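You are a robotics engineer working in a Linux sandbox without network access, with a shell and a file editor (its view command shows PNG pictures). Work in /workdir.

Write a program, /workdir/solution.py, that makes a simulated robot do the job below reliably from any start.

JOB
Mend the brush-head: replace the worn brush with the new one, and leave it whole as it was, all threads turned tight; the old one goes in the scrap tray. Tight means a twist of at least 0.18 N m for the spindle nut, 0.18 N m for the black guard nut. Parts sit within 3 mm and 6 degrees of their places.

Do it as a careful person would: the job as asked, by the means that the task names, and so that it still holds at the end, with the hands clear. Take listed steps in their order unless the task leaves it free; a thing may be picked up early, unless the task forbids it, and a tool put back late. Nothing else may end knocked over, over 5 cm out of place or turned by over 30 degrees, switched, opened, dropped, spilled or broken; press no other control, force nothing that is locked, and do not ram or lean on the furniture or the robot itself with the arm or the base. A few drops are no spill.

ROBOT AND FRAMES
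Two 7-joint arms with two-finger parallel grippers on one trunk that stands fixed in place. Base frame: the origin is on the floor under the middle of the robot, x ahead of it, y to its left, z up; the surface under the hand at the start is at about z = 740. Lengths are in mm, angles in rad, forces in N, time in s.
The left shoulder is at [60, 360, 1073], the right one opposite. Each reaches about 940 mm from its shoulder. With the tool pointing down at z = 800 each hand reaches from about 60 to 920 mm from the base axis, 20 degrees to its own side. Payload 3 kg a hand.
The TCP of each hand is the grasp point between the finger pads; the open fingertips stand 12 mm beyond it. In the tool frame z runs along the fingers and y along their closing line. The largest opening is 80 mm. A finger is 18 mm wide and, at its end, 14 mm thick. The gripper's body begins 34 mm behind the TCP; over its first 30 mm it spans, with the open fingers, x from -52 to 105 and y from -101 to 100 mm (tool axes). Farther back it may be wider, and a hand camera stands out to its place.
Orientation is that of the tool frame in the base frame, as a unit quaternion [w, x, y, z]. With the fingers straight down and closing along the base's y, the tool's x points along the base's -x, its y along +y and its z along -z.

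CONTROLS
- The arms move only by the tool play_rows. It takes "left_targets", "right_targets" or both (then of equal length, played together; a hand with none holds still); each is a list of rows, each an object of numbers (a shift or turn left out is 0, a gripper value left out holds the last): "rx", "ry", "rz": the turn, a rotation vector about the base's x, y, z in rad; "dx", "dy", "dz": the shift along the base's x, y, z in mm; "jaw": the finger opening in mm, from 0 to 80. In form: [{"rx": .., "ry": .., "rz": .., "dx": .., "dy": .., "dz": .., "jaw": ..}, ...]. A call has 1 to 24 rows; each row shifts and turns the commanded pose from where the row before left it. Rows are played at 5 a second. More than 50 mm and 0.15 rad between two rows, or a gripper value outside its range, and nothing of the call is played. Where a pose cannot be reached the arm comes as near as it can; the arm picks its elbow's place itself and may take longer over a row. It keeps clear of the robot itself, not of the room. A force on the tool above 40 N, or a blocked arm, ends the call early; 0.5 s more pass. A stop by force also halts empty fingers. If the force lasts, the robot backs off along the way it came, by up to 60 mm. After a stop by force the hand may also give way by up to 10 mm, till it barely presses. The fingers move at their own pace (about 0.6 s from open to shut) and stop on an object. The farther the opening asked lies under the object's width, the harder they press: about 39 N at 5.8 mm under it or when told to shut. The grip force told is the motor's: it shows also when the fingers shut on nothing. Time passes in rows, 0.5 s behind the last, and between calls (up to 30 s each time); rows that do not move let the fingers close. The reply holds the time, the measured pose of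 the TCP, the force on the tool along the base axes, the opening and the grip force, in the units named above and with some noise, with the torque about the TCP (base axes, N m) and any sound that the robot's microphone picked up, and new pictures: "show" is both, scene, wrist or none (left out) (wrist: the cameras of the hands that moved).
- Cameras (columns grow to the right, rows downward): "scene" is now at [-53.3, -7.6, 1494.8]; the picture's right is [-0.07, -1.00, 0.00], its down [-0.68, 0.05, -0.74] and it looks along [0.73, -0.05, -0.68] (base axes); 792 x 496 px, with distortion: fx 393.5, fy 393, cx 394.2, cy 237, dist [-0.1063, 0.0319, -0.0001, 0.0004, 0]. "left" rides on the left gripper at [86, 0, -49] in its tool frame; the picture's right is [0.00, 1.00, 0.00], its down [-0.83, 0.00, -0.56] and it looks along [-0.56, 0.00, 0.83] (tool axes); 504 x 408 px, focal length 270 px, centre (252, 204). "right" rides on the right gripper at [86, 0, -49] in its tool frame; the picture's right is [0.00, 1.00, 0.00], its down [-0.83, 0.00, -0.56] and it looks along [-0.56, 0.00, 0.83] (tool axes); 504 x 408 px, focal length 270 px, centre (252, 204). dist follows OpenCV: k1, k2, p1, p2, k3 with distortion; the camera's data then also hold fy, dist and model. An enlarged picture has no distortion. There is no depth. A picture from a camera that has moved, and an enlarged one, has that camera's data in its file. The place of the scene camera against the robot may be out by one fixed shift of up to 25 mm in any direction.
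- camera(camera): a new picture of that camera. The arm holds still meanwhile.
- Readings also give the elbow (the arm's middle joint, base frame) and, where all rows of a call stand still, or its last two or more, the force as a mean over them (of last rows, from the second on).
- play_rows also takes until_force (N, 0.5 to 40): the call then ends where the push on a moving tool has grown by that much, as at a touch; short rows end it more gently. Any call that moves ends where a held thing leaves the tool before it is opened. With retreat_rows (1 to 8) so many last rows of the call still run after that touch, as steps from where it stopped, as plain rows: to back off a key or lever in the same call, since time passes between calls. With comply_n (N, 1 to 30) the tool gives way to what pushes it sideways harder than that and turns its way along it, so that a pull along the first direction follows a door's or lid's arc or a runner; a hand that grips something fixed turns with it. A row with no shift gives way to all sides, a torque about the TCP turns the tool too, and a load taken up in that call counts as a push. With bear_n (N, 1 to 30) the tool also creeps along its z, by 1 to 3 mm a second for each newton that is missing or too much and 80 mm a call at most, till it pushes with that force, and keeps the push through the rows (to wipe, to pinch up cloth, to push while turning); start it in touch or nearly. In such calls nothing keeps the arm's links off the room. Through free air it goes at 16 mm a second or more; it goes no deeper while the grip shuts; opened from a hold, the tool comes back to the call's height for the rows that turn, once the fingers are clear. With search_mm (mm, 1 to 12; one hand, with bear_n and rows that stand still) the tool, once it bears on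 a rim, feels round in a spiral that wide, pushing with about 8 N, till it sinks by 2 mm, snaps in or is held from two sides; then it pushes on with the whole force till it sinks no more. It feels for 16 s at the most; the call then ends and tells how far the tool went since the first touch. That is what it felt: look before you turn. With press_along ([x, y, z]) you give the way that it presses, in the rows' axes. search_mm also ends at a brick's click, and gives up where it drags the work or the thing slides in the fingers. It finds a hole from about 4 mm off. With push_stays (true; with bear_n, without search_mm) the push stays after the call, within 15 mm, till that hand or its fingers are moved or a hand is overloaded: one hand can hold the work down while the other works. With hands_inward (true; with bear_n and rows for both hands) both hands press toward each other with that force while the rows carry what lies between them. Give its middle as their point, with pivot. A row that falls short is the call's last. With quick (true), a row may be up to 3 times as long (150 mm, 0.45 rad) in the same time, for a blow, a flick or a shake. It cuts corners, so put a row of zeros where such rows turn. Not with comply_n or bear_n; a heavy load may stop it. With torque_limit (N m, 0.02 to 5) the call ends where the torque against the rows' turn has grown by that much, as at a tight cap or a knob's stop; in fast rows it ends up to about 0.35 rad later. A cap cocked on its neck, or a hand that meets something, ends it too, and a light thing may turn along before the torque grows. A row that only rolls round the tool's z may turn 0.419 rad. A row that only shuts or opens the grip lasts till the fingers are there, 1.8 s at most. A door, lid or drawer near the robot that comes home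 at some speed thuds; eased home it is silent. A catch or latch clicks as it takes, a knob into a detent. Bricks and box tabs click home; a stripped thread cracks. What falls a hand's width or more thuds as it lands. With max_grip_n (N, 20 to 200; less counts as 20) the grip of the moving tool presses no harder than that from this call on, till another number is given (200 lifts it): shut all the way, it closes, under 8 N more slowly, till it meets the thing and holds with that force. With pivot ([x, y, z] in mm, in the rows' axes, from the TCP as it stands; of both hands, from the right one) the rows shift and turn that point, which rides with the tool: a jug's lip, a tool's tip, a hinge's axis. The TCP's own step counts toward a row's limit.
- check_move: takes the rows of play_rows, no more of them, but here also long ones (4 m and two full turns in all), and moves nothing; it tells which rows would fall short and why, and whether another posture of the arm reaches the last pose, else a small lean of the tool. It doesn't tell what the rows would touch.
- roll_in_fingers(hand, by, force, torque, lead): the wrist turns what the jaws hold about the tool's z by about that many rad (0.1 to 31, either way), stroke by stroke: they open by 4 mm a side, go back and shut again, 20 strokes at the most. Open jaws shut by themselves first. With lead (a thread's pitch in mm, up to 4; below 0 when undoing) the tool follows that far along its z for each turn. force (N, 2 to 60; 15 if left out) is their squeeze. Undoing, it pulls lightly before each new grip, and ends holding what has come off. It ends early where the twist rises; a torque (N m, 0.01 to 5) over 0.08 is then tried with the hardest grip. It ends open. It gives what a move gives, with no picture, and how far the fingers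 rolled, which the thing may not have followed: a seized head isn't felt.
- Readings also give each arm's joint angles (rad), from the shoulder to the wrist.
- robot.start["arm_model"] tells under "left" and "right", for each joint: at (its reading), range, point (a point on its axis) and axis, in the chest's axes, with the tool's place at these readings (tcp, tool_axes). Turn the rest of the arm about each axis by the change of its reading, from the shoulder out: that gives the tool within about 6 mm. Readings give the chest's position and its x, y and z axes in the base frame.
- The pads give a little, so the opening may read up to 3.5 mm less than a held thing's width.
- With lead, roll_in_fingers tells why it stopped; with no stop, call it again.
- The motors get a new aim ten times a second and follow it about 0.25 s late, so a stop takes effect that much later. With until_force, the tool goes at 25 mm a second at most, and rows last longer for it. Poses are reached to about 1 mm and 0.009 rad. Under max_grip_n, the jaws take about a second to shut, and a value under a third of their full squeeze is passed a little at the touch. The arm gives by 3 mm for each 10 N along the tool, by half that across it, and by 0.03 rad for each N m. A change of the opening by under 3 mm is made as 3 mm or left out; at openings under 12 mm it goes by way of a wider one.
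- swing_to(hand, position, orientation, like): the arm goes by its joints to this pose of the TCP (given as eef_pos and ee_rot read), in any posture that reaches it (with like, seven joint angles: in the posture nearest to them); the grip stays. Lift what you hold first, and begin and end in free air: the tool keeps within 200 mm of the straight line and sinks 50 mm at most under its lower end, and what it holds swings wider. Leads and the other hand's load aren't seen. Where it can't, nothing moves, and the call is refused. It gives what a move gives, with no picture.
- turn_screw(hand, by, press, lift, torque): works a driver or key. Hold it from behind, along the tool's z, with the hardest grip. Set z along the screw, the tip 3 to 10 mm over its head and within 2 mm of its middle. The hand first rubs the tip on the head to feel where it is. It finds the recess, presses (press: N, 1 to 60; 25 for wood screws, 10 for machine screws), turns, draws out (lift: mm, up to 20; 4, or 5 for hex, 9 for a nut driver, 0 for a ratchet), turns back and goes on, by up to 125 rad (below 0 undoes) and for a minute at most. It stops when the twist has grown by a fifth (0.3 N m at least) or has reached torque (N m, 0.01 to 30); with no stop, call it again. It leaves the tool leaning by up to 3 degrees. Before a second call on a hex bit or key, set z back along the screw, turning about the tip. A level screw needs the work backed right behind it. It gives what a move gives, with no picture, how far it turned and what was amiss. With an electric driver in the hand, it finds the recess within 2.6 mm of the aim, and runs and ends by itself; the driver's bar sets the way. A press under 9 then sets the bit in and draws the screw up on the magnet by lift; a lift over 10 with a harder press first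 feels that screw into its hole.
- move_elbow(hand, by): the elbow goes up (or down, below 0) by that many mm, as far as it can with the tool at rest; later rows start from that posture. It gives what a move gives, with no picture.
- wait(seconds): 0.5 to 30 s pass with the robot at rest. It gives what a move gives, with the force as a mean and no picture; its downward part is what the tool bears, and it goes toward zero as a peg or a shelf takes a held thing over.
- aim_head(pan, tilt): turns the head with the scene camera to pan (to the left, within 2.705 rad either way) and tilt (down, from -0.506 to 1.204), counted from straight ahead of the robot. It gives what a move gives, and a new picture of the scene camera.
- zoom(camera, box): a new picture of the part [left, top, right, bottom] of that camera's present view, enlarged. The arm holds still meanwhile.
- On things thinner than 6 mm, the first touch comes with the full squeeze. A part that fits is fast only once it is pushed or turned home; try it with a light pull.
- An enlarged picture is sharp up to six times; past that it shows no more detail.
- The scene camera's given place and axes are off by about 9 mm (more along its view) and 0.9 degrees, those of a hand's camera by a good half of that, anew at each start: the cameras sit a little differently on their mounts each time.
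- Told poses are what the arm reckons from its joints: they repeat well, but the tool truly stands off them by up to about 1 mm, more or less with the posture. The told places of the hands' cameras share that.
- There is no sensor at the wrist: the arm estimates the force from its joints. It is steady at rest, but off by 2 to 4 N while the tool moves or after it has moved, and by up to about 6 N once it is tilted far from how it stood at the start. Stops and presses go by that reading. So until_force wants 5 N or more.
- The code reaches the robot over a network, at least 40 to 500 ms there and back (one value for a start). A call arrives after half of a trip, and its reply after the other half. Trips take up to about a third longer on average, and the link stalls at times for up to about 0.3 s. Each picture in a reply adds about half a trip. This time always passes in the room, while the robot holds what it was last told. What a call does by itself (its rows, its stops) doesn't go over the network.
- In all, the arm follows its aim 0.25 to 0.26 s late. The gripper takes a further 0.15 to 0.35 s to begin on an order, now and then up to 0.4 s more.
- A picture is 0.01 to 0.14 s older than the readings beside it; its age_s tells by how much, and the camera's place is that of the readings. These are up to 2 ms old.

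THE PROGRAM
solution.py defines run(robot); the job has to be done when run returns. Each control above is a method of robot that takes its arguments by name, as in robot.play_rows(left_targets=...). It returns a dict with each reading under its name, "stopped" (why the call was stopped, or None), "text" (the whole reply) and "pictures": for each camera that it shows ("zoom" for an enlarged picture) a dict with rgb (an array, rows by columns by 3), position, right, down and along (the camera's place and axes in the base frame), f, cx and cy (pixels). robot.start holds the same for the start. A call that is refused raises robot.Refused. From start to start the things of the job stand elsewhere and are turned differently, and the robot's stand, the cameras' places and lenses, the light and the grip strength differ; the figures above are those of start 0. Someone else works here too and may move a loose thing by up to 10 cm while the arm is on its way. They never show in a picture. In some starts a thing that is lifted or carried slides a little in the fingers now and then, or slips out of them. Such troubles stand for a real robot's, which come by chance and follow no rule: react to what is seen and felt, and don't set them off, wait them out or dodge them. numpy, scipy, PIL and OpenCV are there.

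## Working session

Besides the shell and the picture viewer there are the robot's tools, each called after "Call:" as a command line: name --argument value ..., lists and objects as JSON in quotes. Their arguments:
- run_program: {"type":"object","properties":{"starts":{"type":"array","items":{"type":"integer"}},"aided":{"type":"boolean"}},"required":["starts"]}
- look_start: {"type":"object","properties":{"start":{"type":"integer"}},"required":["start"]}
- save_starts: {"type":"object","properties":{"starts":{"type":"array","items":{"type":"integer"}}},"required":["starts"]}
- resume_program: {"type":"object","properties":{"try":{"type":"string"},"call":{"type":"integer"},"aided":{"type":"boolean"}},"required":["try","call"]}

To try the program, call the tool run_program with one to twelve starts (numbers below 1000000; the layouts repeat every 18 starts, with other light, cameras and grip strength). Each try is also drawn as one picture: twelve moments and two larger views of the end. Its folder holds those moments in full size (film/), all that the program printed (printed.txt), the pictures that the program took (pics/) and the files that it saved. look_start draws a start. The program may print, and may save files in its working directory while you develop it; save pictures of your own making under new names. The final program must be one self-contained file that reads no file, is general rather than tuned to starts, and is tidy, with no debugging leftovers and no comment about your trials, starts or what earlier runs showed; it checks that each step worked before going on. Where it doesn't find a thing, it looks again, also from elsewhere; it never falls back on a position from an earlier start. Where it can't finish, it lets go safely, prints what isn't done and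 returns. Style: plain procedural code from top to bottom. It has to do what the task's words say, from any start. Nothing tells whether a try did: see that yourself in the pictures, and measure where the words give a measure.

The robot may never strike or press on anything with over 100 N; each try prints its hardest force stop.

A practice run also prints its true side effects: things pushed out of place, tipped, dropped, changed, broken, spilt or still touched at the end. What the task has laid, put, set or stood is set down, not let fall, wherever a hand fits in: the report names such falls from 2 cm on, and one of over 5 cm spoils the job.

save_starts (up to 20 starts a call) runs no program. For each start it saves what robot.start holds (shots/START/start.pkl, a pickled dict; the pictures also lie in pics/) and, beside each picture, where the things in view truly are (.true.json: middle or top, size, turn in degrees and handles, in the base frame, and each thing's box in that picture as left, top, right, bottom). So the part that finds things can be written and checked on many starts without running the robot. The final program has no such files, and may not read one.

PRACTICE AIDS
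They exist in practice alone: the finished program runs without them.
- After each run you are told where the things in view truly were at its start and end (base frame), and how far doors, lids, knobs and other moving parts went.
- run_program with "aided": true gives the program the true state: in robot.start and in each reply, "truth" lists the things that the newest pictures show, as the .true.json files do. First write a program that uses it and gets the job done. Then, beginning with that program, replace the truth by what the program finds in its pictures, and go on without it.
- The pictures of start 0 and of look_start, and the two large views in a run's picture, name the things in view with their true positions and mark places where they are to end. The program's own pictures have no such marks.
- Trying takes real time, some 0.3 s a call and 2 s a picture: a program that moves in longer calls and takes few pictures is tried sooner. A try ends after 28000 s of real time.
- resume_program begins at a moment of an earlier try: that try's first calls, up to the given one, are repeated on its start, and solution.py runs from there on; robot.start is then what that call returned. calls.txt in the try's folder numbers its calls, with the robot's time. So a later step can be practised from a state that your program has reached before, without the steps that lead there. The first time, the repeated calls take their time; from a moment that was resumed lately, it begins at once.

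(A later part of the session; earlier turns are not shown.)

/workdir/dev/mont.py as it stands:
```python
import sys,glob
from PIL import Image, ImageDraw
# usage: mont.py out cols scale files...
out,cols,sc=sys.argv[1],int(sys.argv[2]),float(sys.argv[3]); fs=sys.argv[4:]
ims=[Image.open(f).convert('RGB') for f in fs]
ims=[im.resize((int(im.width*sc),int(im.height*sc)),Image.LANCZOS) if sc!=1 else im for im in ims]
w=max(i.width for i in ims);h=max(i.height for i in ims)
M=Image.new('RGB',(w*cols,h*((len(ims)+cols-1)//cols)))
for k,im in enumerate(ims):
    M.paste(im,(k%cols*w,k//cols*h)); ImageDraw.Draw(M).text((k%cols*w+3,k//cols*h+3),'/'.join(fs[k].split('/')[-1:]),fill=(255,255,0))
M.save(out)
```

Call:
run_program --starts '[2]' --aided true

```text
start 2: the program ran to its end; ended at 233 s after 21 calls; force stops 0; side effects: none; picture: runs/004_start2/film.png
truly, at the start (base frame, mm): new brush middle [630.0, 284.0, 766.0], turned 67.0 degrees; green brush middle [626.0, 10.0, 840.0], turned -89.0 degrees; steel flange middle [626.0, 10.0, 859.0], turned -89.0 degrees; brush guard middle [626.0, 10.0, 891.0], turned -89.0 degrees; spindle nut middle [626.0, 10.0, 872.0], turned -89.0 degrees; black guard nut middle [624.0, 88.0, 897.0], turned -89.0 degrees; black guard nut middle [628.0, -68.0, 897.0], turned -89.0 degrees; worn brush middle [626.0, 10.0, 800.0], turned -89.0 degrees; scrap tray top [708.0, -268.0, 756.0], turned -89.0 degrees; scrap tray middle [708.0, -268.0, 764.0], turned -89.0 degrees; polisher gearbox middle [626.0, 10.0, 826.0], turned -89.0 degrees; brush-head leaflet middle [885.0, 262.0, 873.0], turned -89.0 degrees; polisher kit board middle [631.0, 10.0, 751.0], turned -89.0 degrees
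truly, at the end (base frame, mm): new brush middle [630.0, 285.0, 766.0], turned 67.0 degrees; green brush middle [627.0, 11.0, 840.0], turned -89.0 degrees; steel flange middle [627.0, 11.0, 859.0], turned -89.0 degrees; brush guard middle [627.0, 11.0, 891.0], turned -88.0 degrees; spindle nut middle [627.0, 11.0, 872.0], turned -89.0 degrees; black guard nut middle [625.0, 89.0, 897.0], turned -88.0 degrees; black guard nut middle [628.0, -67.0, 903.0], turned -132.0 degrees; worn brush middle [627.0, 11.0, 800.0], turned -89.0 degrees; scrap tray top [709.0, -267.0, 756.0], turned -89.0 degrees; polisher gearbox middle [627.0, 11.0, 826.0], turned -89.0 degrees; polisher kit board middle [631.0, 11.0, 751.0], turned -89.0 degrees; scrap tray middle [709.0, -267.0, 764.0], turned -89.0 degrees; brush-head leaflet middle [885.0, 262.0, 873.0], turned -89.0 degrees
=[-1.2, 0.1, -1.1] T=[0.0, -0.08, 0.04] w=40.0 g=0.0 j7=0.028 stop=None []
go[628. -68. 960.]: t=6.0 p=[628.1 -68.  960.3] yaw=28.7 z=[ 5.0e-04 -1.9e-03 -1.0e+00] F=[-0.2, -0.2, -0.9] T=[0.13, 0.07, -0.02] w=40.0 g=0.1 j7=0.028 stop=None []
go[628. -68. 960.]: t=6.8 p=[627.9 -68.  959.3] yaw=28.7 z=[ 5.0e-04 -1.9e-03 -1.0e+00] F=[0.8, 0.1, 0.2] T=[0.12, 0.08, 0.1] w=40.0 g=0.0 j7=0.028 stop=None []
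go[628. -68. 960.]: t=7.6 p=[628.  -68.1 960.3] yaw=28.7 z=[ 0.0019  0.0087 -1.    ] F=[0.6, 0.3, -0.2] T=[0.03, 0.1, -0.01] w=40.0 g=0.0 j7=0.021 stop=None []
go[628. -68. 904.]: t=9.4 p=[628.  -67.6 910.4] yaw=28.8 z=[-0.002   0.0077 -1.    ] F=[-2.8, -3.3, 13.0] T=[0.48, 0.39, 0.05] w=40.0 g=0.0 j7=0.028 stop=None []
go[628. -68. 904.]: t=10.2 p=[628.  -67.7 910.2] yaw=28.7 z=[-0.0088  0.0101 -0.9999] F=[-8.0, -5.8, 27.0] T=[0.68, 0.62, 0.22] w=40.0 g=0.0 j7=0.024 stop=None []
roll: t=73.4 p=[627.3 -70.2 908.2] yaw=-110.8 z=[-0.0041 -0.0223 -0.9997] F=[-0.9, 0.4, -1.1] T=[-0.02, 0.12, -0.06] w=41.0 g=0.0 j7=-3.508 stop=None ['fingers rolled: -11.484', 'strokes: 6']
[{'name': 'black guard nut', 'centre': [624.0, 89.0, 897.0], 'size': [28.0, 28.0, 14.0], 'yaw': -88.0, 'tilt': 0, 'foot_top_z': [890.0, 904.0]}, {'name': 'black guard nut', 'centre': [628.0, -67.0, 899.0], 'size': [28.0, 28.0, 14.0], 'yaw': -138.0, 'tilt': 0, 'foot_top_z': [892.0, 906.0]}]
roll: t=154.1 p=[629.2 -66.3 914.1] yaw=-109.9 z=[ 0.0039 -0.0265 -0.9996] F=[0.0, -0.8, -0.9] T=[0.14, 0.05, -0.04] w=61.3 g=0.0 j7=-3.517 stop=None ['fingers rolled: -9.425', 'strokes: 6']
[{'name': 'black guard nut', 'centre': [625.0, 89.0, 897.0], 'size': [28.0, 28.0, 14.0], 'yaw': -88.0, 'tilt': 0, 'foot_top_z': [890.0, 904.0]}, {'name': 'black guard nut', 'centre': [629.0, -67.0, 901.0], 'size': [28.0, 28.0, 14.0], 'yaw': 45.0, 'tilt': 0, 'foot_top_z': [894.0, 908.0]}]
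roll: t=231.1 p=[628.5 -66.9 917.4] yaw=-109.2 z=[ 0.0069 -0.027  -0.9996] F=[-0.1, 0.4, 0.8] T=[-0.03, 0.06, 0.01] w=39.2 g=0.1 j7=-3.531 stop=None ['fingers rolled: -15.708', 'strokes: 6']
[{'name': 'black guard nut', 'centre': [625.0, 89.0, 897.0], 'size': [28.0, 28.0, 14.0], 'yaw': -88.0, 'tilt': 0, 'foot_top_z': [890.0, 904.0]}, {'name': 'black guard nut', 'centre': [628.0, -67.0, 903.0], 'size': [28.0, 28.0, 14.0], 'yaw': -132.0, 'tilt': 0, 'foot_top_z': [896.0, 910.0]}]
go[628.5 -66.9 942.4]: t=232.7 p=[628.4 -66.7 941.8] yaw=-109.2 z=[ 0.0069 -0.027  -0.9996] F=[0.5, -0.8, -0.7] T=[0.13, 0.1, 0.03] w=39.2 g=0.1 j7=-3.552 stop=None []
```

```bash
cd /workdir; head -12 runs/004_start2/printed.txt; cd runs/004_start2; python3 ../../dev/mont.py /tmp/a.png 3 1 n0.png n1.png r0.png r1.png r2.png n2z.png
```

```text
go[628. -68. 960.]: t=1.8 p=[628.  -67.7 960.6] yaw=28.8 z=[-0.0014 -0.0024 -1.    ] F=[-1.2, 0.0, 0.9] T=[-0.08, -0.06, 0.09] w=40.0 g=0.1 j7=0.026 stop=None []
zero: t=2.7 p=[628.  -67.8 960.4] yaw=28.7 z=[ 5.0e-04 -1.9e-03 -1.0e+00] F=[-0.4, -0.1, -0.8] T=[0.08, 0.07, 0.05] w=40.0 g=0.0 j7=0.028 stop=None []
zero: t=3.5 p=[628.1 -67.8 960.4] yaw=28.7 z=[ 5.0e-04 -1.9e-03 -1.0e+00] F=[-0.6, -0.1, -0.8] T=[0.08, 0.05, 0.06] w=40.0 g=0.1 j7=0.028 stop=None []
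dx: t=4.3 p=[628.1 -67.9 960.4] yaw=28.7 z=[ 5.0e-04 -1.9e-03 -1.0e+00] F=[-0.5, 0.1, -0.8] T=[0.07, 0.05, 0.05] w=40.0 g=0.1 j7=0.028 stop=None []
dx: t=5.1 p=[629.1 -67.9 960.3] yaw=28.7 z=[ 5.0e-04 -1.9e-03 -1.0e+00] F=[-1.2, 0.1, -1.1] T=[0.0, -0.08, 0.04] w=40.0 g=0.0 j7=0.028 stop=None []
go[628. -68. 960.]: t=6.0 p=[628.1 -68.  960.3] yaw=28.7 z=[ 5.0e-04 -1.9e-03 -1.0e+00] F=[-0.2, -0.2, -0.9] T=[0.13, 0.07, -0.02] w=40.0 g=0.1 j7=0.028 stop=None []
go[628. -68. 960.]: t=6.8 p=[627.9 -68.  959.3] yaw=28.7 z=[ 5.0e-04 -1.9e-03 -1.0e+00] F=[0.8, 0.1, 0.2] T=[0.12, 0.08, 0.1] w=40.0 g=0.0 j7=0.028 stop=None []
go[628. -68. 960.]: t=7.6 p=[628.  -68.1 960.3] yaw=28.7 z=[ 0.0019  0.0087 -1.    ] F=[0.6, 0.3, -0.2] T=[0.03, 0.1, -0.01] w=40.0 g=0.0 j7=0.021 stop=None []
go[628. -68. 904.]: t=9.4 p=[628.  -67.6 910.4] yaw=28.8 z=[-0.002   0.0077 -1.    ] F=[-2.8, -3.3, 13.0] T=[0.48, 0.39, 0.05] w=40.0 g=0.0 j7=0.028 stop=None []
go[628. -68. 904.]: t=10.2 p=[628.  -67.7 910.2] yaw=28.7 z=[-0.0088  0.0101 -0.9999] F=[-8.0, -5.8, 27.0] T=[0.68, 0.62, 0.22] w=40.0 g=0.0 j7=0.024 stop=None []
roll: t=73.4 p=[627.3 -70.2 908.2] yaw=-110.8 z=[-0.0041 -0.0223 -0.9997] F=[-0.9, 0.4, -1.1] T=[-0.02, 0.12, -0.06] w=41.0 g=0.0 j7=-3.508 stop=None ['fingers rolled: -11.484', 'strokes: 6']
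[{'name': 'black guard nut', 'centre': [624.0, 89.0, 897.0], 'size': [28.0, 28.0, 14.0], 'yaw': -88.0, 'tilt': 0, 'foot_top_z': [890.0, 904.0]}, {'name': 'black guard nut', 'centre': [628.0, -67.0, 899.0], 'size': [28.0, 28.0, 14.0], 'yaw': -138.0, 'tilt': 0, 'foot_top_z': [892.0, 906.0]}]
```

View /tmp/a.png

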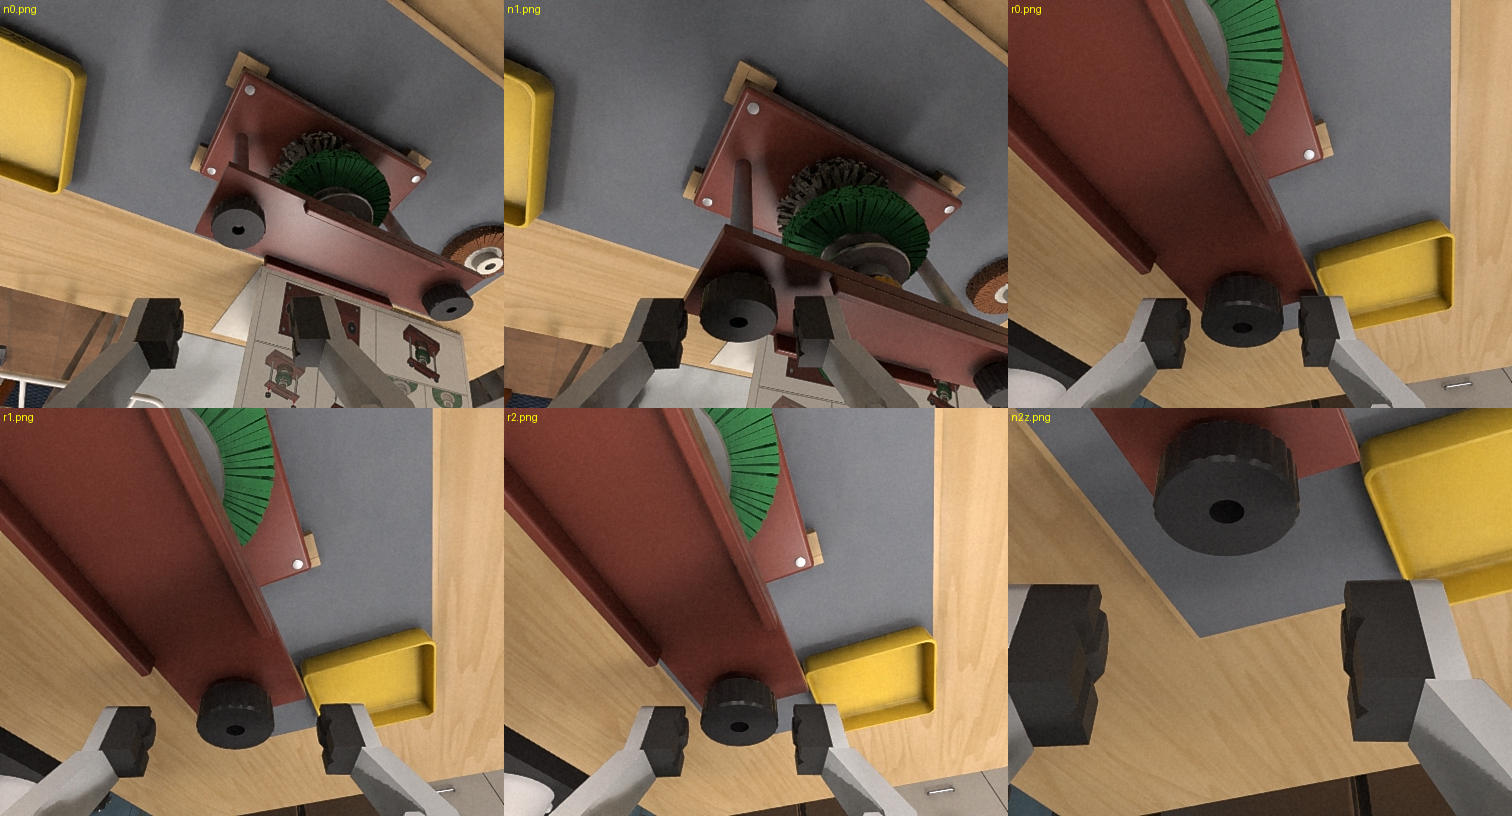

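```bash
cd /workdir
cat > dev/lib0.py <<'EOF'
import numpy as np, pickle, time
from PIL import Image
from scipy.spatial.transform import Rotation as Rot
np.set_printoptions(suppress=True,precision=4,linewidth=200)
R0=np.diag([-1.,1,-1])
def down(yaw): return Rot.from_euler('z',yaw).as_matrix()@R0
class S: pass
def pose(r,h):
    q=r[h+'_ee_rot']; return np.array(r[h+'_eef_pos'],float),Rot.from_quat([q[1],q[2],q[3],q[0]]).as_matrix()
def yawof(R): return np.arctan2(-R[0,1],R[1,1])
def init(robot):
    S.robot=robot; S.r=robot.start; S.p={}; S.yaw={}; S.tilt={}
    for h in ('left','right'):
        p,R=pose(S.r,h); S.p[h]=p; y=yawof(R)
        if h=='right' and y<-1.6: y+=2*np.pi
        if h=='left' and y>1.6: y-=2*np.pi
        S.yaw[h]=y; S.tilt[h]=Rot.from_matrix(R@down(y).T).as_rotvec()
def brief(tag,h):
    r=S.r; p,R=pose(r,h)
    extra=[l for l in r['text'].split('\n') if not l.startswith(('left','right','chest','head pan','time_s','stopped'))]
    print(f"{tag}: t={r['time_s']} p={p} e={np.round(p-S.p[h],1)} yaw={np.degrees(yawof(R)):.1f}/{np.degrees(S.yaw[h]):.1f} z={np.round(R[:2,2]*1000)} F={r[h+'_ft_force']} T={r[h+'_wrist_torque']} w={r[h+'_width']} g={r[h+'_finger_force']} j7={r[h+'_joint angles'][6]} {r['stopped'] or ''} {extra or ''}".replace(', ',' '))
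def RR(yaw,tilt): return Rot.from_rotvec(tilt).as_matrix()@down(yaw)
def plan(h,p=None,yaw=None,tilt=None,step=40,astep=.14,jaw=None):
    p0,y0,t0=S.p[h],S.yaw[h],S.tilt[h]
    p=p0 if p is None else np.array(p,float); yaw=y0 if yaw is None else yaw; tilt=np.zeros(3) if tilt is None else np.array(tilt,float)
    n=int(max(1,np.ceil(np.linalg.norm(p-p0)/step),np.ceil((abs(yaw-y0)+np.linalg.norm(tilt-t0))/astep)))
    rows=[]
    for i in range(n):
        a,b=i/n,(i+1)/n
        w=Rot.from_matrix(RR(y0+(yaw-y0)*b,t0+(tilt-t0)*b)@RR(y0+(yaw-y0)*a,t0+(tilt-t0)*a).T).as_rotvec()
        row=dict(zip(('dx','dy','dz','rx','ry','rz'),map(float,np.r_[(p-p0)/n,w])))
        if jaw is not None: row['jaw']=jaw
        rows.append(row)
    S.p[h],S.yaw[h],S.tilt[h]=p,yaw,tilt
    return rows
def play(h,rows,tag='',**kw):
    for i in range(0,len(rows),24):
        S.r=S.robot.play_rows(**{h+'_targets':rows[i:i+24]},**kw)
        if S.r['stopped']: break
    if tag is not None: brief(tag,h)
    return S.r
def go(h,p=None,yaw=None,tilt=None,step=40,astep=.14,jaw=None,tag='go',**kw):
    return play(h,plan(h,p,yaw,tilt,step,astep,jaw),tag,**kw)
def jaw(h,w,tag='jaw',**kw): return play(h,[{'jaw':w}],tag,**kw)
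def snap(cam,name,box=None):
    r=S.robot.camera(camera=cam) if box is None else S.robot.zoom(camera=cam,box=box)
    p=r['pictures'][cam if box is None else 'zoom']
    Image.fromarray(p['rgb']).save(name+'.png')
    pickle.dump(r,open(name+'.pkl','wb'))
    return r
def tr(r,name): return [t for t in r['truth'] if t['name']==name]
def show(r,name): print('   TRUE',name,[(t.get('centre'),t['yaw'],t.get('tilt')) for t in tr(r,name)])
EOF
cat > dev/t1.py <<'EOF'
def run(robot):
    init(robot); T=robot.start; h='right'
    t0=time.time()
    nuts=sorted([np.array(t['centre']) for t in tr(T,'black guard nut')],key=lambda c:c[1])
    n=nuts[0]
    go(h,[450,-60,1000],np.radians(60),tilt=[0.6,0,0])
    go('left',[450,60,960],-np.pi/2,tilt=[-0.9,0,0])
    snap('left','h0')
    snap('left','h0z',[170,130,340,270])
    go('left',[480,350,1100],0)
    go(h,[n[0],n[1],960],0,jaw=40)
    for d in ([0,0,-5],[0,0,-2],[0,0,-1.2],[0,0,3],[3,0,0],[-3,0,0],[0,3,0],[0,-3,0],[0,1.2,0],[0,-1.2,0]):
        go(h,S.p[h]+d,tag=str(d))
    go(h,[n[0],n[1],904],step=15)
    jaw(h,0,max_grip_n=40)
    snap(h,'n1',[152,220,352,400])
    go(h,None,np.radians(180),astep=.41); show(snap(h,'n2'),'black guard nut')
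    jaw(h,40)
    for k in range(17):
        z=S.p[h][2]
        play(h,plan(h,S.p[h]+[0,0,10])+plan(h,None,0,astep=.41)+plan(h,S.p[h]+[0,0,-9.5]),'back')
        jaw(h,0)
        go(h,None,np.radians(180),astep=.41,tag='turn')
        show(S.r,'black guard nut')
        if k>9:
            go(h,S.p[h]+[0,0,2.5],tag='pull')
            go(h,S.p[h]+[0,0,-2.5],tag='relax')
        jaw(h,40,tag=None)
    snap(h,'n3',[152,220,352,400])
    print(time.time()-t0)
EOF
cat dev/lib0.py dev/t1.py > solution.py
```

```text
(no output)
```

Call:
run_program --starts '[2]' --aided true

```text
start 2: the program ran to its end; ended at 167 s after 105 calls; force stops 0; side effects: none; picture: runs/005_start2/film.png
truly, at the start (base frame, mm): new brush middle [630.0, 284.0, 766.0], turned 67.0 degrees; green brush middle [626.0, 10.0, 840.0], turned -89.0 degrees; steel flange middle [626.0, 10.0, 859.0], turned -89.0 degrees; brush guard middle [626.0, 10.0, 891.0], turned -89.0 degrees; spindle nut middle [626.0, 10.0, 872.0], turned -89.0 degrees; black guard nut middle [624.0, 88.0, 897.0], turned -89.0 degrees; black guard nut middle [628.0, -68.0, 897.0], turned -89.0 degrees; worn brush middle [626.0, 10.0, 800.0], turned -89.0 degrees; scrap tray top [708.0, -268.0, 756.0], turned -89.0 degrees; scrap tray middle [708.0, -268.0, 764.0], turned -89.0 degrees; polisher gearbox middle [626.0, 10.0, 826.0], turned -89.0 degrees; brush-head leaflet middle [885.0, 262.0, 873.0], turned -89.0 degrees; polisher kit board middle [631.0, 10.0, 751.0], turned -89.0 degrees
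truly, at the end (base frame, mm): new brush middle [630.0, 284.0, 766.0], turned 67.0 degrees; green brush middle [625.0, 10.0, 840.0], turned -88.0 degrees; steel flange middle [625.0, 10.0, 859.0], turned -88.0 degrees; brush guard middle [625.0, 10.0, 891.0], turned -89.0 degrees; spindle nut middle [625.0, 10.0, 872.0], turned -88.0 degrees; black guard nut middle [623.0, 88.0, 897.0], turned -88.0 degrees; black guard nut middle [627.0, -68.0, 903.0], turned -67.0 degrees; worn brush middle [625.0, 10.0, 800.0], turned -88.0 degrees; scrap tray top [708.0, -268.0, 756.0], turned -89.0 degrees; polisher gearbox middle [625.0, 10.0, 826.0], turned -88.0 degrees; polisher kit board middle [631.0, 10.0, 751.0], turned -89.0 degrees; scrap tray middle [708.0, -268.0, 764.0], turned -89.0 degrees; brush-head leaflet middle [885.0, 262.0, 873.0], turned -89.0 degrees
-0.4 -0.1] T=[-0.07 0.16 0.02] w=25.1 g=41.0 j7=-2.393  
back: t=142.5 p=[627.  -68.4 911.5] e=[-1.  -0.4  0. ] yaw=0.1/0.0 z=[ 2. -2.] F=[0.1 0.1 0.9] T=[0.01 0.05 -0.01] w=40.2 g=0.0 j7=0.527  
jaw: t=143.7 p=[626.9 -68.4 911.5] e=[-1.1 -0.4  0. ] yaw=0.2/0.0 z=[ 0. -2.] F=[0.2 -0.1 0.6] T=[0.06 0.08 0.02] w=25.1 g=41.3 j7=0.525  
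turn: t=145.9 p=[627.1 -68.6 911.9] e=[-0.9 -0.6  0.4] yaw=-179.8/180.0 z=[-2. -4.] F=[-0.3 -0.3 0.4] T=[0.08 -0.08 -0.02] w=25.1 g=40.9 j7=-2.382  
   TRUE black guard nut [([623.0, 88.0, 897.0], -89.0, 0), ([627.0, -68.0, 904.0], -67.0, 0)]
pull: t=146.8 p=[626.9 -68.4 914. ] e=[-1.1 -0.4  0. ] yaw=-180.0/180.0 z=[-2. -4.] F=[-0.2 0.0 -1.4] T=[0.05 -0.1 -0.05] w=25.1 g=40.8 j7=-2.381  
relax: t=147.6 p=[627.3 -68.3 912. ] e=[-0.7 -0.3  0.5] yaw=-180.0/180.0 z=[-2. -4.] F=[-0.9 -0.3 0.6] T=[0.18 0.02 0.09] w=25.1 g=40.9 j7=-2.379  
back: t=151.5 p=[626.5 -68.  912.3] e=[-1.5  0.   0.3] yaw=-0.0/0.0 z=[0. 0.] F=[0.4 0.2 0.8] T=[-0.12 0.0 0.04] w=40.2 g=0.2 j7=0.538  
jaw: t=152.7 p=[626.7 -68.3 912.3] e=[-1.3 -0.3  0.3] yaw=0.1/0.0 z=[0. 0.] F=[0.5 0.0 0.7] T=[-0.13 0.04 0.03] w=25.1 g=40.6 j7=0.538  
turn: t=154.9 p=[627.3 -68.6 912.4] e=[-0.7 -0.6  0.4] yaw=-179.9/180.0 z=[ 0. -2.] F=[2.2 1.1 0.9] T=[-0.01 0.01 0.01] w=25.1 g=40.8 j7=-2.384  
   TRUE black guard nut [([623.0, 88.0, 897.0], -88.0, 0), ([627.0, -68.0, 903.0], 113.0, 0)]
pull: t=155.7 p=[626.5 -68.3 914.6] e=[-1.5 -0.3  0.1] yaw=180.0/180.0 z=[ 2. -2.] F=[1.2 1.5 -0.8] T=[-0.09 0.07 0.01] w=25.1 g=41.1 j7=-2.381  
relax: t=156.6 p=[626.9 -68.6 912.4] e=[-1.1 -0.6  0.4] yaw=180.0/180.0 z=[ 2. -2.] F=[2.1 1.0 0.4] T=[-0.02 0.02 0.0] w=25.4 g=40.8 j7=-2.379  
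back: t=160.2 p=[626.8 -68.3 912.8] e=[-1.2 -0.3  0.3] yaw=0.1/0.0 z=[-2. -0.] F=[-0.5 -1.0 0.7] T=[0.18 0.04 0.07] w=40.2 g=0.1 j7=0.532  
jaw: t=161.6 p=[627.  -68.3 912.8] e=[-1.  -0.3  0.3] yaw=0.2/0.0 z=[-2. -0.] F=[-0.2 -0.9 0.3] T=[0.16 0.04 0.08] w=25.1 g=41.2 j7=0.531  
turn: t=163.9 p=[626.9 -68.5 912.9] e=[-1.1 -0.5  0.4] yaw=-179.9/180.0 z=[4. 4.] F=[0.4 0.8 -0.7] T=[0.01 0.0 0.02] w=25.1 g=41.1 j7=-2.372  
   TRUE black guard nut [([623.0, 88.0, 897.0], -88.0, 0), ([627.0, -68.0, 903.0], -67.0, 0)]
pull: t=164.7 p=[626.9 -68.2 914.8] e=[-1.1 -0.2 -0.2] yaw=179.9/180.0 z=[2. 4.] F=[0.4 1.1 -1.4] T=[0.04 0.14 -0.02] w=25.1 g=40.7 j7=-2.37  
relax: t=165.5 p=[627.  -68.4 912.8] e=[-1.  -0.4  0.3] yaw=179.9/180.0 z=[4. 4.] F=[0.7 1.0 -0.1] T=[0.05 0.21 0.01] w=25.1 g=41.4 j7=-2.368  
299.925714969635
```

```bash
cd /workdir; d=$(ls -d runs/* | tail -1); cut -c1-210 $d/printed.txt | sed 's/\[\]//' | awk 'NR<36 || /TRUE|pull/'; cd $d;  python3 ../../dev/mont.py /tmp/a.png 2 1 h0.png h0z.png n1.png n3.png
```

```text
go: t=3.0 p=[ 449.4  -60.6 1000. ] e=[-0.6 -0.6  0. ] yaw=64.3/60.0 z=[  6. 564.] F=[-0.5 -1.3 0.3] T=[0.14 0.13 -0.02] w=79.9 g=0.1 j7=-1.211  
go: t=7.3 p=[449.8  60.1 959.5] e=[-0.2  0.1 -0.5] yaw=-90.1/-90.0 z=[  -2. -783.] F=[-2.6 0.8 -0.7] T=[0.07 -0.25 0.19] w=79.9 g=0.0 j7=-2.281  
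go: t=12.3 p=[ 480.3  349.9 1100. ] e=[ 0.3 -0.1  0. ] yaw=-0.1/0.0 z=[0. 0.] F=[-4.1 0.3 -2.7] T=[0.05 -0.49 -0.15] w=79.9 g=0.0 j7=-0.059  
go: t=15.4 p=[626.9 -69.2 960.2] e=[-1.1 -1.2  0.2] yaw=0.1/0.0 z=[2. 0.] F=[-1.1 0.0 0.6] T=[-0.11 0.06 -0.13] w=40.0 g=0.1 j7=0.431  
[0 0 -5]: t=16.2 p=[626.8 -68.8 955.2] e=[-1.2 -0.8  0.2] yaw=0.1/0.0 z=[2. 0.] F=[-1.1 -1.3 0.2] T=[0.12 -0.06 -0.01] w=40.0 g=0.0 j7=0.431  
[0 0 -2]: t=17.1 p=[626.7 -68.7 953.2] e=[-1.3 -0.7  0.2] yaw=0.1/0.0 z=[2. 0.] F=[0.0 -0.6 1.2] T=[-0.08 0.07 0.07] w=40.0 g=0.0 j7=0.431  
[0 0 -1.2]: t=17.9 p=[626.5 -69.  952.2] e=[-1.5 -1.   0.4] yaw=0.1/0.0 z=[2. 0.] F=[0.2 -0.8 1.9] T=[0.0 0.12 0.15] w=40.0 g=0.0 j7=0.431  
[0 0 3]: t=18.7 p=[626.8 -68.8 955.3] e=[-1.2 -0.8  0.5] yaw=0.1/0.0 z=[2. 0.] F=[-0.1 0.2 -1.0] T=[-0.03 0.1 -0.07] w=40.0 g=0.0 j7=0.431  
[3 0 0]: t=19.6 p=[629.6 -69.1 955. ] e=[-1.4 -1.1  0.2] yaw=0.1/0.0 z=[2. 0.] F=[-1.6 0.7 -0.3] T=[-0.09 -0.12 -0.04] w=40.0 g=0.0 j7=0.428  
[-3 0 0]: t=20.4 p=[626.9 -68.9 955.2] e=[-1.1 -0.9  0.4] yaw=0.1/0.0 z=[2. 0.] F=[0.3 0.5 -0.9] T=[-0.15 0.22 0.12] w=40.0 g=0.0 j7=0.431  
[0 3 0]: t=21.2 p=[627.1 -65.4 955. ] e=[-0.9 -0.4  0.2] yaw=0.1/0.0 z=[2. 0.] F=[-0.2 -0.6 -0.8] T=[0.03 0.06 0.02] w=40.0 g=0.0 j7=0.436  
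[0 -3 0]: t=22.1 p=[627.1 -68.5 955.1] e=[-0.9 -0.5  0.3] yaw=0.1/0.0 z=[2. 0.] F=[-0.8 0.7 -1.0] T=[-0.06 -0.01 0.02] w=40.0 g=0.1 j7=0.431  
[0 1.2 0]: t=22.9 p=[627.1 -67.5 955.1] e=[-0.9 -0.7  0.3] yaw=0.1/0.0 z=[2. 0.] F=[-0.3 -0.4 -0.7] T=[0.07 0.1 0.02] w=40.0 g=0.2 j7=0.433  
[0 -1.2 0]: t=23.7 p=[626.9 -68.6 955.1] e=[-1.1 -0.6  0.3] yaw=0.1/0.0 z=[2. 0.] F=[-0.9 0.3 -0.4] T=[0.0 0.06 0.05] w=40.0 g=0.0 j7=0.431  
go: t=25.1 p=[627.  -68.5 903.9] e=[-1.  -0.5 -0.1] yaw=0.1/0.0 z=[2. 0.] F=[-0.4 -0.1 0.4] T=[0.12 0.1 -0.04] w=40.0 g=0.1 j7=0.424  
jaw: t=26.4 p=[626.8 -68.4 904.1] e=[-1.2 -0.4  0.1] yaw=0.1/0.0 z=[2. 2.] F=[0.0 2.0 1.1] T=[-0.37 0.15 0.04] w=27.3 g=41.0 j7=0.422  
go: t=29.0 p=[628.3 -68.5 904.5] e=[ 0.3 -0.5  0.5] yaw=-179.5/180.0 z=[ 4. -2.] F=[5.7 0.7 -0.1] T=[0.08 -0.02 0.03] w=27.3 g=41.5 j7=-2.508  
   TRUE black guard nut [([623.0, 88.0, 897.0], -89.0, 0), ([627.0, -68.0, 898.0], 92.0, 0)]
jaw: t=30.8 p=[628.6 -68.5 904.5] e=[ 0.6 -0.5  0.5] yaw=-179.2/180.0 z=[ 2. -2.] F=[-1.0 -0.5 -0.2] T=[0.03 -0.01 0.05] w=40.2 g=0.0 j7=-2.513  
back: t=33.4 p=[626.4 -68.3 904.8] e=[-1.6 -0.3  0.3] yaw=-0.1/0.0 z=[0. 4.] F=[-0.1 -0.5 0.1] T=[0.1 0.11 -0.08] w=40.2 g=0.0 j7=0.442  
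jaw: t=34.7 p=[626.5 -68.6 904.9] e=[-1.5 -0.6  0.4] yaw=0.0/0.0 z=[2. 6.] F=[0.3 0.7 -0.4] T=[0.1 0.11 0.08] w=27.0 g=41.1 j7=0.438  
turn: t=36.9 p=[628.4 -68.5 905.5] e=[ 0.4 -0.5  1. ] yaw=-179.8/180.0 z=[ 2. -4.] F=[5.8 1.7 -0.3] T=[-0.38 0.02 0.13] w=27.0 g=41.1 j7=-2.489  
   TRUE black guard nut [([623.0, 88.0, 897.0], -89.0, 0), ([627.0, -68.0, 898.0], -87.0, 0)]
back: t=41.2 p=[626.9 -68.4 905.5] e=[-1.1 -0.4  0.5] yaw=-0.1/0.0 z=[ 2. -4.] F=[0.7 -0.2 0.3] T=[-0.09 0.14 0.11] w=40.2 g=0.0 j7=0.461  
jaw: t=42.4 p=[627.1 -68.6 905.5] e=[-0.9 -0.6  0.5] yaw=-0.0/0.0 z=[ 2. -6.] F=[0.9 0.4 0.1] T=[-0.09 0.05 0.01] w=27.0 g=41.3 j7=0.459  
turn: t=44.6 p=[628.2 -68.6 905.9] e=[ 0.2 -0.6  0.9] yaw=-179.7/180.0 z=[2. 6.] F=[3.1 -1.5 0.7] T=[0.37 0.15 0.13] w=27.0 g=41.3 j7=-2.485  
   TRUE black guard nut [([623.0, 88.0, 897.0], -89.0, 0), ([627.0, -68.0, 899.0], 93.0, 0)]
back: t=48.5 p=[626.8 -68.5 906.1] e=[-1.2 -0.5  0.6] yaw=-0.2/0.0 z=[2. 2.] F=[-1.1 -0.4 -0.1] T=[0.09 -0.04 0.03] w=40.2 g=0.1 j7=0.464  
jaw: t=49.7 p=[626.8 -68.6 905.6] e=[-1.2 -0.6  0.1] yaw=-0.1/0.0 z=[2. 2.] F=[-0.8 -0.2 0.1] T=[-0.01 -0.01 0.0] w=27.0 g=41.4 j7=0.464  
turn: t=52.0 p=[628.3 -68.4 906.1] e=[ 0.3 -0.4  0.6] yaw=-179.7/180.0 z=[ 0. -4.] F=[1.9 -1.7 -0.1] T=[0.15 0.1 0.06] w=27.0 g=41.0 j7=-2.471  
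   TRUE black guard nut [([623.0, 88.0, 897.0], -89.0, 0), ([627.0, -68.0, 899.0], -86.0, 0)]
back: t=55.7 p=[626.8 -68.8 906.6] e=[-1.2 -0.8  0.6] yaw=-0.2/0.0 z=[2. 4.] F=[-0.3 0.3 0.9] T=[-0.01 0.12 0.02] w=40.2 g=0.2 j7=0.471  
jaw: t=56.9 p=[626.8 -68.5 906.5] e=[-1.2 -0.5  0.5] yaw=0.0/0.0 z=[2. 2.] F=[-0.2 0.0 0.3] T=[-0.05 0.13 -0.01] w=27.0 g=40.9 j7=0.469  
turn: t=59.2 p=[628.  -68.4 907. ] e=[ 0.  -0.4  1. ] yaw=-179.7/180.0 z=[ 2. -2.] F=[2.2 0.1 0.6] T=[0.04 -0.07 0.1] w=27.0 g=41.0 j7=-2.466  
   TRUE black guard nut [([623.0, 88.0, 897.0], -89.0, 0), ([627.0, -68.0, 900.0], 94.0, 0)]
   TRUE black guard nut [([623.0, 88.0, 897.0], -89.0, 0), ([627.0, -68.0, 900.0], -85.0, 0)]
   TRUE black guard nut [([623.0, 88.0, 897.0], -89.0, 0), ([627.0, -68.0, 901.0], 95.0, 0)]
   TRUE black guard nut [([623.0, 88.0, 897.0], -89.0, 0), ([627.0, -68.0, 901.0], -85.0, 0)]
   TRUE black guard nut [([623.0, 88.0, 897.0], -89.0, 0), ([627.0, -68.0, 902.0], 96.0, 0)]
   TRUE black guard nut [([623.0, 88.0, 897.0], -89.0, 0), ([627.0, -68.0, 902.0], -83.0, 0)]
   TRUE black guard nut [([623.0, 88.0, 897.0], -89.0, 0), ([627.0, -68.0, 903.0], 97.0, 0)]
   TRUE black guard nut [([623.0, 88.0, 897.0], -89.0, 0), ([627.0, -68.0, 903.0], -83.0, 0)]
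pull: t=111.3 p=[627.3 -68.6 912.2] e=[-0.7 -0.6  0.2] yaw=179.8/180.0 z=[4. 6.] F=[4.2 0.8 -1.6] T=[0.02 0.03 0.01] w=27.0 g=41.0 j7=-2.407  
   TRUE black guard nut [([623.0, 88.0, 897.0], -89.0, 0), ([627.0, -68.0, 903.0], 97.0, 0)]
pull: t=120.0 p=[626.4 -68.8 912.6] e=[-1.6 -0.8  0.1] yaw=-179.8/180.0 z=[ 0. -2.] F=[0.6 -0.5 -1.1] T=[0.0 0.09 0.06] w=27.0 g=40.9 j7=-2.405  
   TRUE black guard nut [([623.0, 88.0, 897.0], -89.0, 0), ([627.0, -68.0, 904.0], -67.0, 0)]
pull: t=129.1 p=[627.4 -68.4 913.2] e=[-0.6 -0.4  0.2] yaw=179.9/180.0 z=[4. 2.] F=[-0.7 0.0 -1.4] T=[-0.05 0.0 -0.06] w=25.4 g=40.8 j7=-2.396  
   TRUE black guard nut [([623.0, 88.0, 897.0], -89.0, 0), ([627.0, -68.0, 903.0], 113.0, 0)]
pull: t=138.0 p=[626.9 -68.4 913.9] e=[-1.1 -0.4  0.4] yaw=-180.0/180.0 z=[2. 0.] F=[1.3 -0.4 -1.8] T=[0.03 0.27 0.01] w=25.1 g=41.3 j7=-2.395  
   TRUE black guard nut [([623.0, 88.0, 897.0], -89.0, 0), ([627.0, -68.0, 904.0], -67.0, 0)]
pull: t=146.8 p=[626.9 -68.4 914. ] e=[-1.1 -0.4  0. ] yaw=-180.0/180.0 z=[-2. -4.] F=[-0.2 0.0 -1.4] T=[0.05 -0.1 -0.05] w=25.1 g=40.8 j7=-2.381  
   TRUE black guard nut [([623.0, 88.0, 897.0], -88.0, 0), ([627.0, -68.0, 903.0], 113.0, 0)]
pull: t=155.7 p=[626.5 -68.3 914.6] e=[-1.5 -0.3  0.1] yaw=180.0/180.0 z=[ 2. -2.] F=[1.2 1.5 -0.8] T=[-0.09 0.07 0.01] w=25.1 g=41.1 j7=-2.381  
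   TRUE black guard nut [([623.0, 88.0, 897.0], -88.0, 0), ([627.0, -68.0, 903.0], -67.0, 0)]
pull: t=164.7 p=[626.9 -68.2 914.8] e=[-1.1 -0.2 -0.2] yaw=179.9/180.0 z=[2. 4.] F=[0.4 1.1 -1.4] T=[0.04 0.14 -0.02] w=25.1 g=40.7 j7=-2.37  
```

View /tmp/a.png

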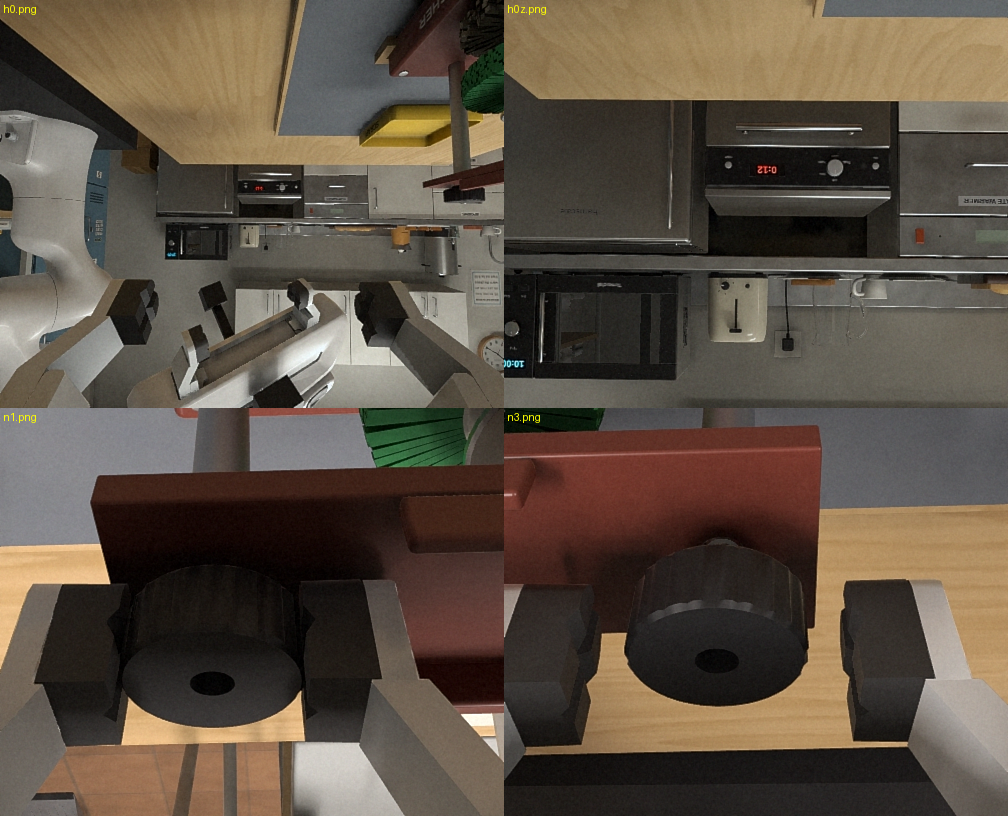

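```bash
cd /workdir
cat > dev/lib0.py <<'EOF'
import numpy as np, pickle, time
from PIL import Image
from scipy.spatial.transform import Rotation as Rot
np.set_printoptions(suppress=True,precision=4,linewidth=200)
R0=np.diag([-1.,1,-1])
rad=np.radians
def RR(yaw,lean): return Rot.from_euler('ZY',[yaw,lean]).as_matrix()@R0
class S: pass
def pose(r,h):
    q=r[h+'_ee_rot']; return np.array(r[h+'_eef_pos'],float),Rot.from_quat([q[1],q[2],q[3],q[0]]).as_matrix()
def yawof(R): return np.arctan2(-R[0,1],R[1,1])
def sync(h):
    p,R=pose(S.r,h); S.p[h]=p; y=yawof(R)
    if h=='right' and y<-1.6: y+=2*np.pi
    if h=='left' and y>1.6: y-=2*np.pi
    if h in S.yaw: y+=2*np.pi*round((S.yaw[h]-y)/2/np.pi)
    S.yaw[h]=y; S.R[h]=R; S.lean[h]=np.arctan2(R[2,0],-R[2,2])
def init(robot):
    S.robot=robot; S.r=robot.start; S.p={}; S.yaw={}; S.lean={}; S.R={}
    for h in ('left','right'): sync(h)
def brief(tag,h):
    r=S.r; p,R=pose(r,h)
    extra=[l for l in r['text'].split('\n') if not l.startswith(('left','right','chest','head pan','time_s','stopped'))]
    print(f"{tag}: t={r['time_s']} p={p} e={np.round(p-S.p[h],1)} yaw={np.degrees(yawof(R)):.0f} eR={np.round(Rot.from_matrix(R@S.R[h].T).as_rotvec()*1000)} F={r[h+'_ft_force']} Tz={r[h+'_wrist_torque'][2]} w={r[h+'_width']} g={r[h+'_finger_force']:.0f} j7={r[h+'_joint angles'][6]:.2f} {r['stopped'] or ''} {extra or ''}".replace(', ',' '))
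def plan(h,p=None,yaw=None,lean=None,step=45,astep=.14,jaw=None):
    p0,y0,l0=S.p[h],S.yaw[h],S.lean[h]
    p=p0 if p is None else np.array(p,float); yaw=y0 if yaw is None else yaw; lean=l0 if lean is None else lean
    n=int(max(1,np.ceil(np.linalg.norm(p-p0)/step),np.ceil(np.hypot(yaw-y0,lean-l0)/astep)))
    rows=[]
    for i in range(n):
        b=(i+1)/n
        R=RR(y0+(yaw-y0)*b,l0+(lean-l0)*b)
        w=Rot.from_matrix(R@S.R[h].T).as_rotvec(); S.R[h]=R
        row=dict(zip(('dx','dy','dz','rx','ry','rz'),map(float,np.round(np.r_[(p-p0)/n,w],6))))
        if jaw is not None: row['jaw']=jaw
        rows.append(row)
    S.p[h],S.yaw[h],S.lean[h]=p,yaw,lean
    return rows
def play(h,rows,tag='',**kw):
    for i in range(0,len(rows),24):
        S.r=S.robot.play_rows(**{h+'_targets':rows[i:i+24]},**kw)
        if S.r['stopped']: break
    if tag is not None or S.r['stopped']: brief(tag,h)
    if S.r['stopped']: sync(h)
    return S.r
def go(h,p=None,yaw=None,lean=None,step=45,astep=.14,jaw=None,tag='go',**kw):
    return play(h,plan(h,p,yaw,lean,step,astep,jaw),tag,**kw)
def free(h): S.p[h]=pose(S.r,h)[0]
def jaw(h,w,tag='jaw',**kw): return play(h,[{'jaw':w}],tag,**kw)
def snap(cam,name,box=None):
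    r=S.robot.camera(camera=cam) if box is None else S.robot.zoom(camera=cam,box=box)
    p=r['pictures'][cam if box is None else 'zoom']
    Image.fromarray(p['rgb']).save(name+'.png')
    pickle.dump(r,open(name+'.pkl','wb'))
    return r
def tr(r,name): return [t for t in r['truth'] if t['name']==name]
def show(r,name): print('   TRUE',name,[(t.get('centre'),t['yaw'],t.get('tilt')) for t in tr(r,name)])
def frame(c,psi):
    S.c=np.array(c[:2],float); S.psi=psi
def W(u,v,z): 
    return np.array([S.c[0]+v*np.cos(S.psi)+u*np.sin(S.psi),S.c[1]+v*np.sin(S.psi)-u*np.cos(S.psi),z])
def up(h,dz): return S.p[h]+[0,0,dz]
def undo(h,p,pitch,turns,wide,name):
    y0,y1=rad(-60),rad(210)
    go(h,p+[0,0,30],S.psi,0,jaw=wide,tag=None); free(h)
    go(h,p+[0,0,12],y0,astep=.14,tag=None); free(h)
    go(h,p,step=10,tag='down')
    n=int(np.ceil(turns/.75))
    for k in range(n+3):
        jaw(h,0,max_grip_n=40,tag=None if k else 'grip')
        if k==0:
            for j in range(4):
                go(h,None,S.yaw[h]+.04,tag='break'); show(S.r,name)
        go(h,None,y1,astep=.41,tag='turn')
        S.p[h]=S.p[h]
        if k>=n-3:
            z=pose(S.r,h)[0][2]
            go(h,up(h,3),tag='pull')
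            if pose(S.r,h)[0][2]-z>2.3: break
            go(h,up(h,-3),tag=None)
        play(h,[{'jaw':wide}]+plan(h,up(h,8))+plan(h,None,y0,astep=.41)+plan(h,up(h,-8+pitch*.75)),None)
    show(S.r,name)
EOF
cat > dev/t1.py <<'EOF'
def park(h,p,yaw,wide,top=935):
    go(h,[*S.p[h][:2],top],step=15,tag=None)
    go(h,[p[0],p[1],top],yaw,tag=None); free(h)
    go(h,p+[0,0,8],tag=None)
    go(h,p+[0,0,-5],step=3,until_force=6,tag='setdown')
    jaw(h,wide,tag=None)
    go(h,up(h,45),tag=None)
def run(robot):
    init(robot); T=robot.start; h='right'
    t0=time.time()
    frame([626,10],rad(1))
    n=W(78,0,904)
    for i,(d,y,l) in enumerate([([-60,60,120],0,0),([0,0,40],0,0),([0,0,40],90,0),([0,0,40],180,0),([-10,0,50],180,45),([-10,78,80],180,45)]):
        go(h,n+d,rad(y),rad(l),tag='view'); snap(h,f'c{i}')
    print('real',time.time()-t0)
    go(h,n+[0,0,60],rad(90),0)
    undo(h,W(78,0,903.5),1,6.5,34,'black guard nut')
    go(h,up(h,20),step=10); snap(h,'held0')
    park(h,W(60,-200,753.5),rad(90),40); snap(h,'parked0')
    print('real',time.time()-t0)
    go(h,up(h,150))
    undo(h,W(-78,0,903.5),1,6.5,34,'black guard nut')
    park(h,W(-10,-200,753.5),rad(90),40); snap(h,'parked1')
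    go(h,up(h,150))
    go(h,W(0,0,940),S.psi+rad(90),jaw=62); free(h); snap(h,'guard0')
    go(h,W(0,0,896),step=15)
    jaw(h,0,max_grip_n=40); snap(h,'guard1')
    go(h,up(h,25),step=8); snap(h,'guard2')
    park(h,W(220,-200,752),S.psi+rad(90),62); snap(h,'guard3'); show(S.r,'brush guard')
    go(h,up(h,150))
    go(h,W(0,0,925),S.psi); snap(h,'snut0')
    undo(h,W(0,0,878.5),1.25,6,40,'spindle nut')
    go(h,up(h,20),step=10); snap(h,'held2')
    park(h,W(130,-90,765.5),rad(90),44); snap(h,'parked2')
    go(h,up(h,130))
    go(h,W(0,0,915),S.psi); snap(h,'flange0'); snap(h,'flange0z',[152,170,352,330])
    print('real',time.time()-t0)
EOF
cat dev/lib0.py dev/t1.py > solution.py
```

```text
(no output)
```

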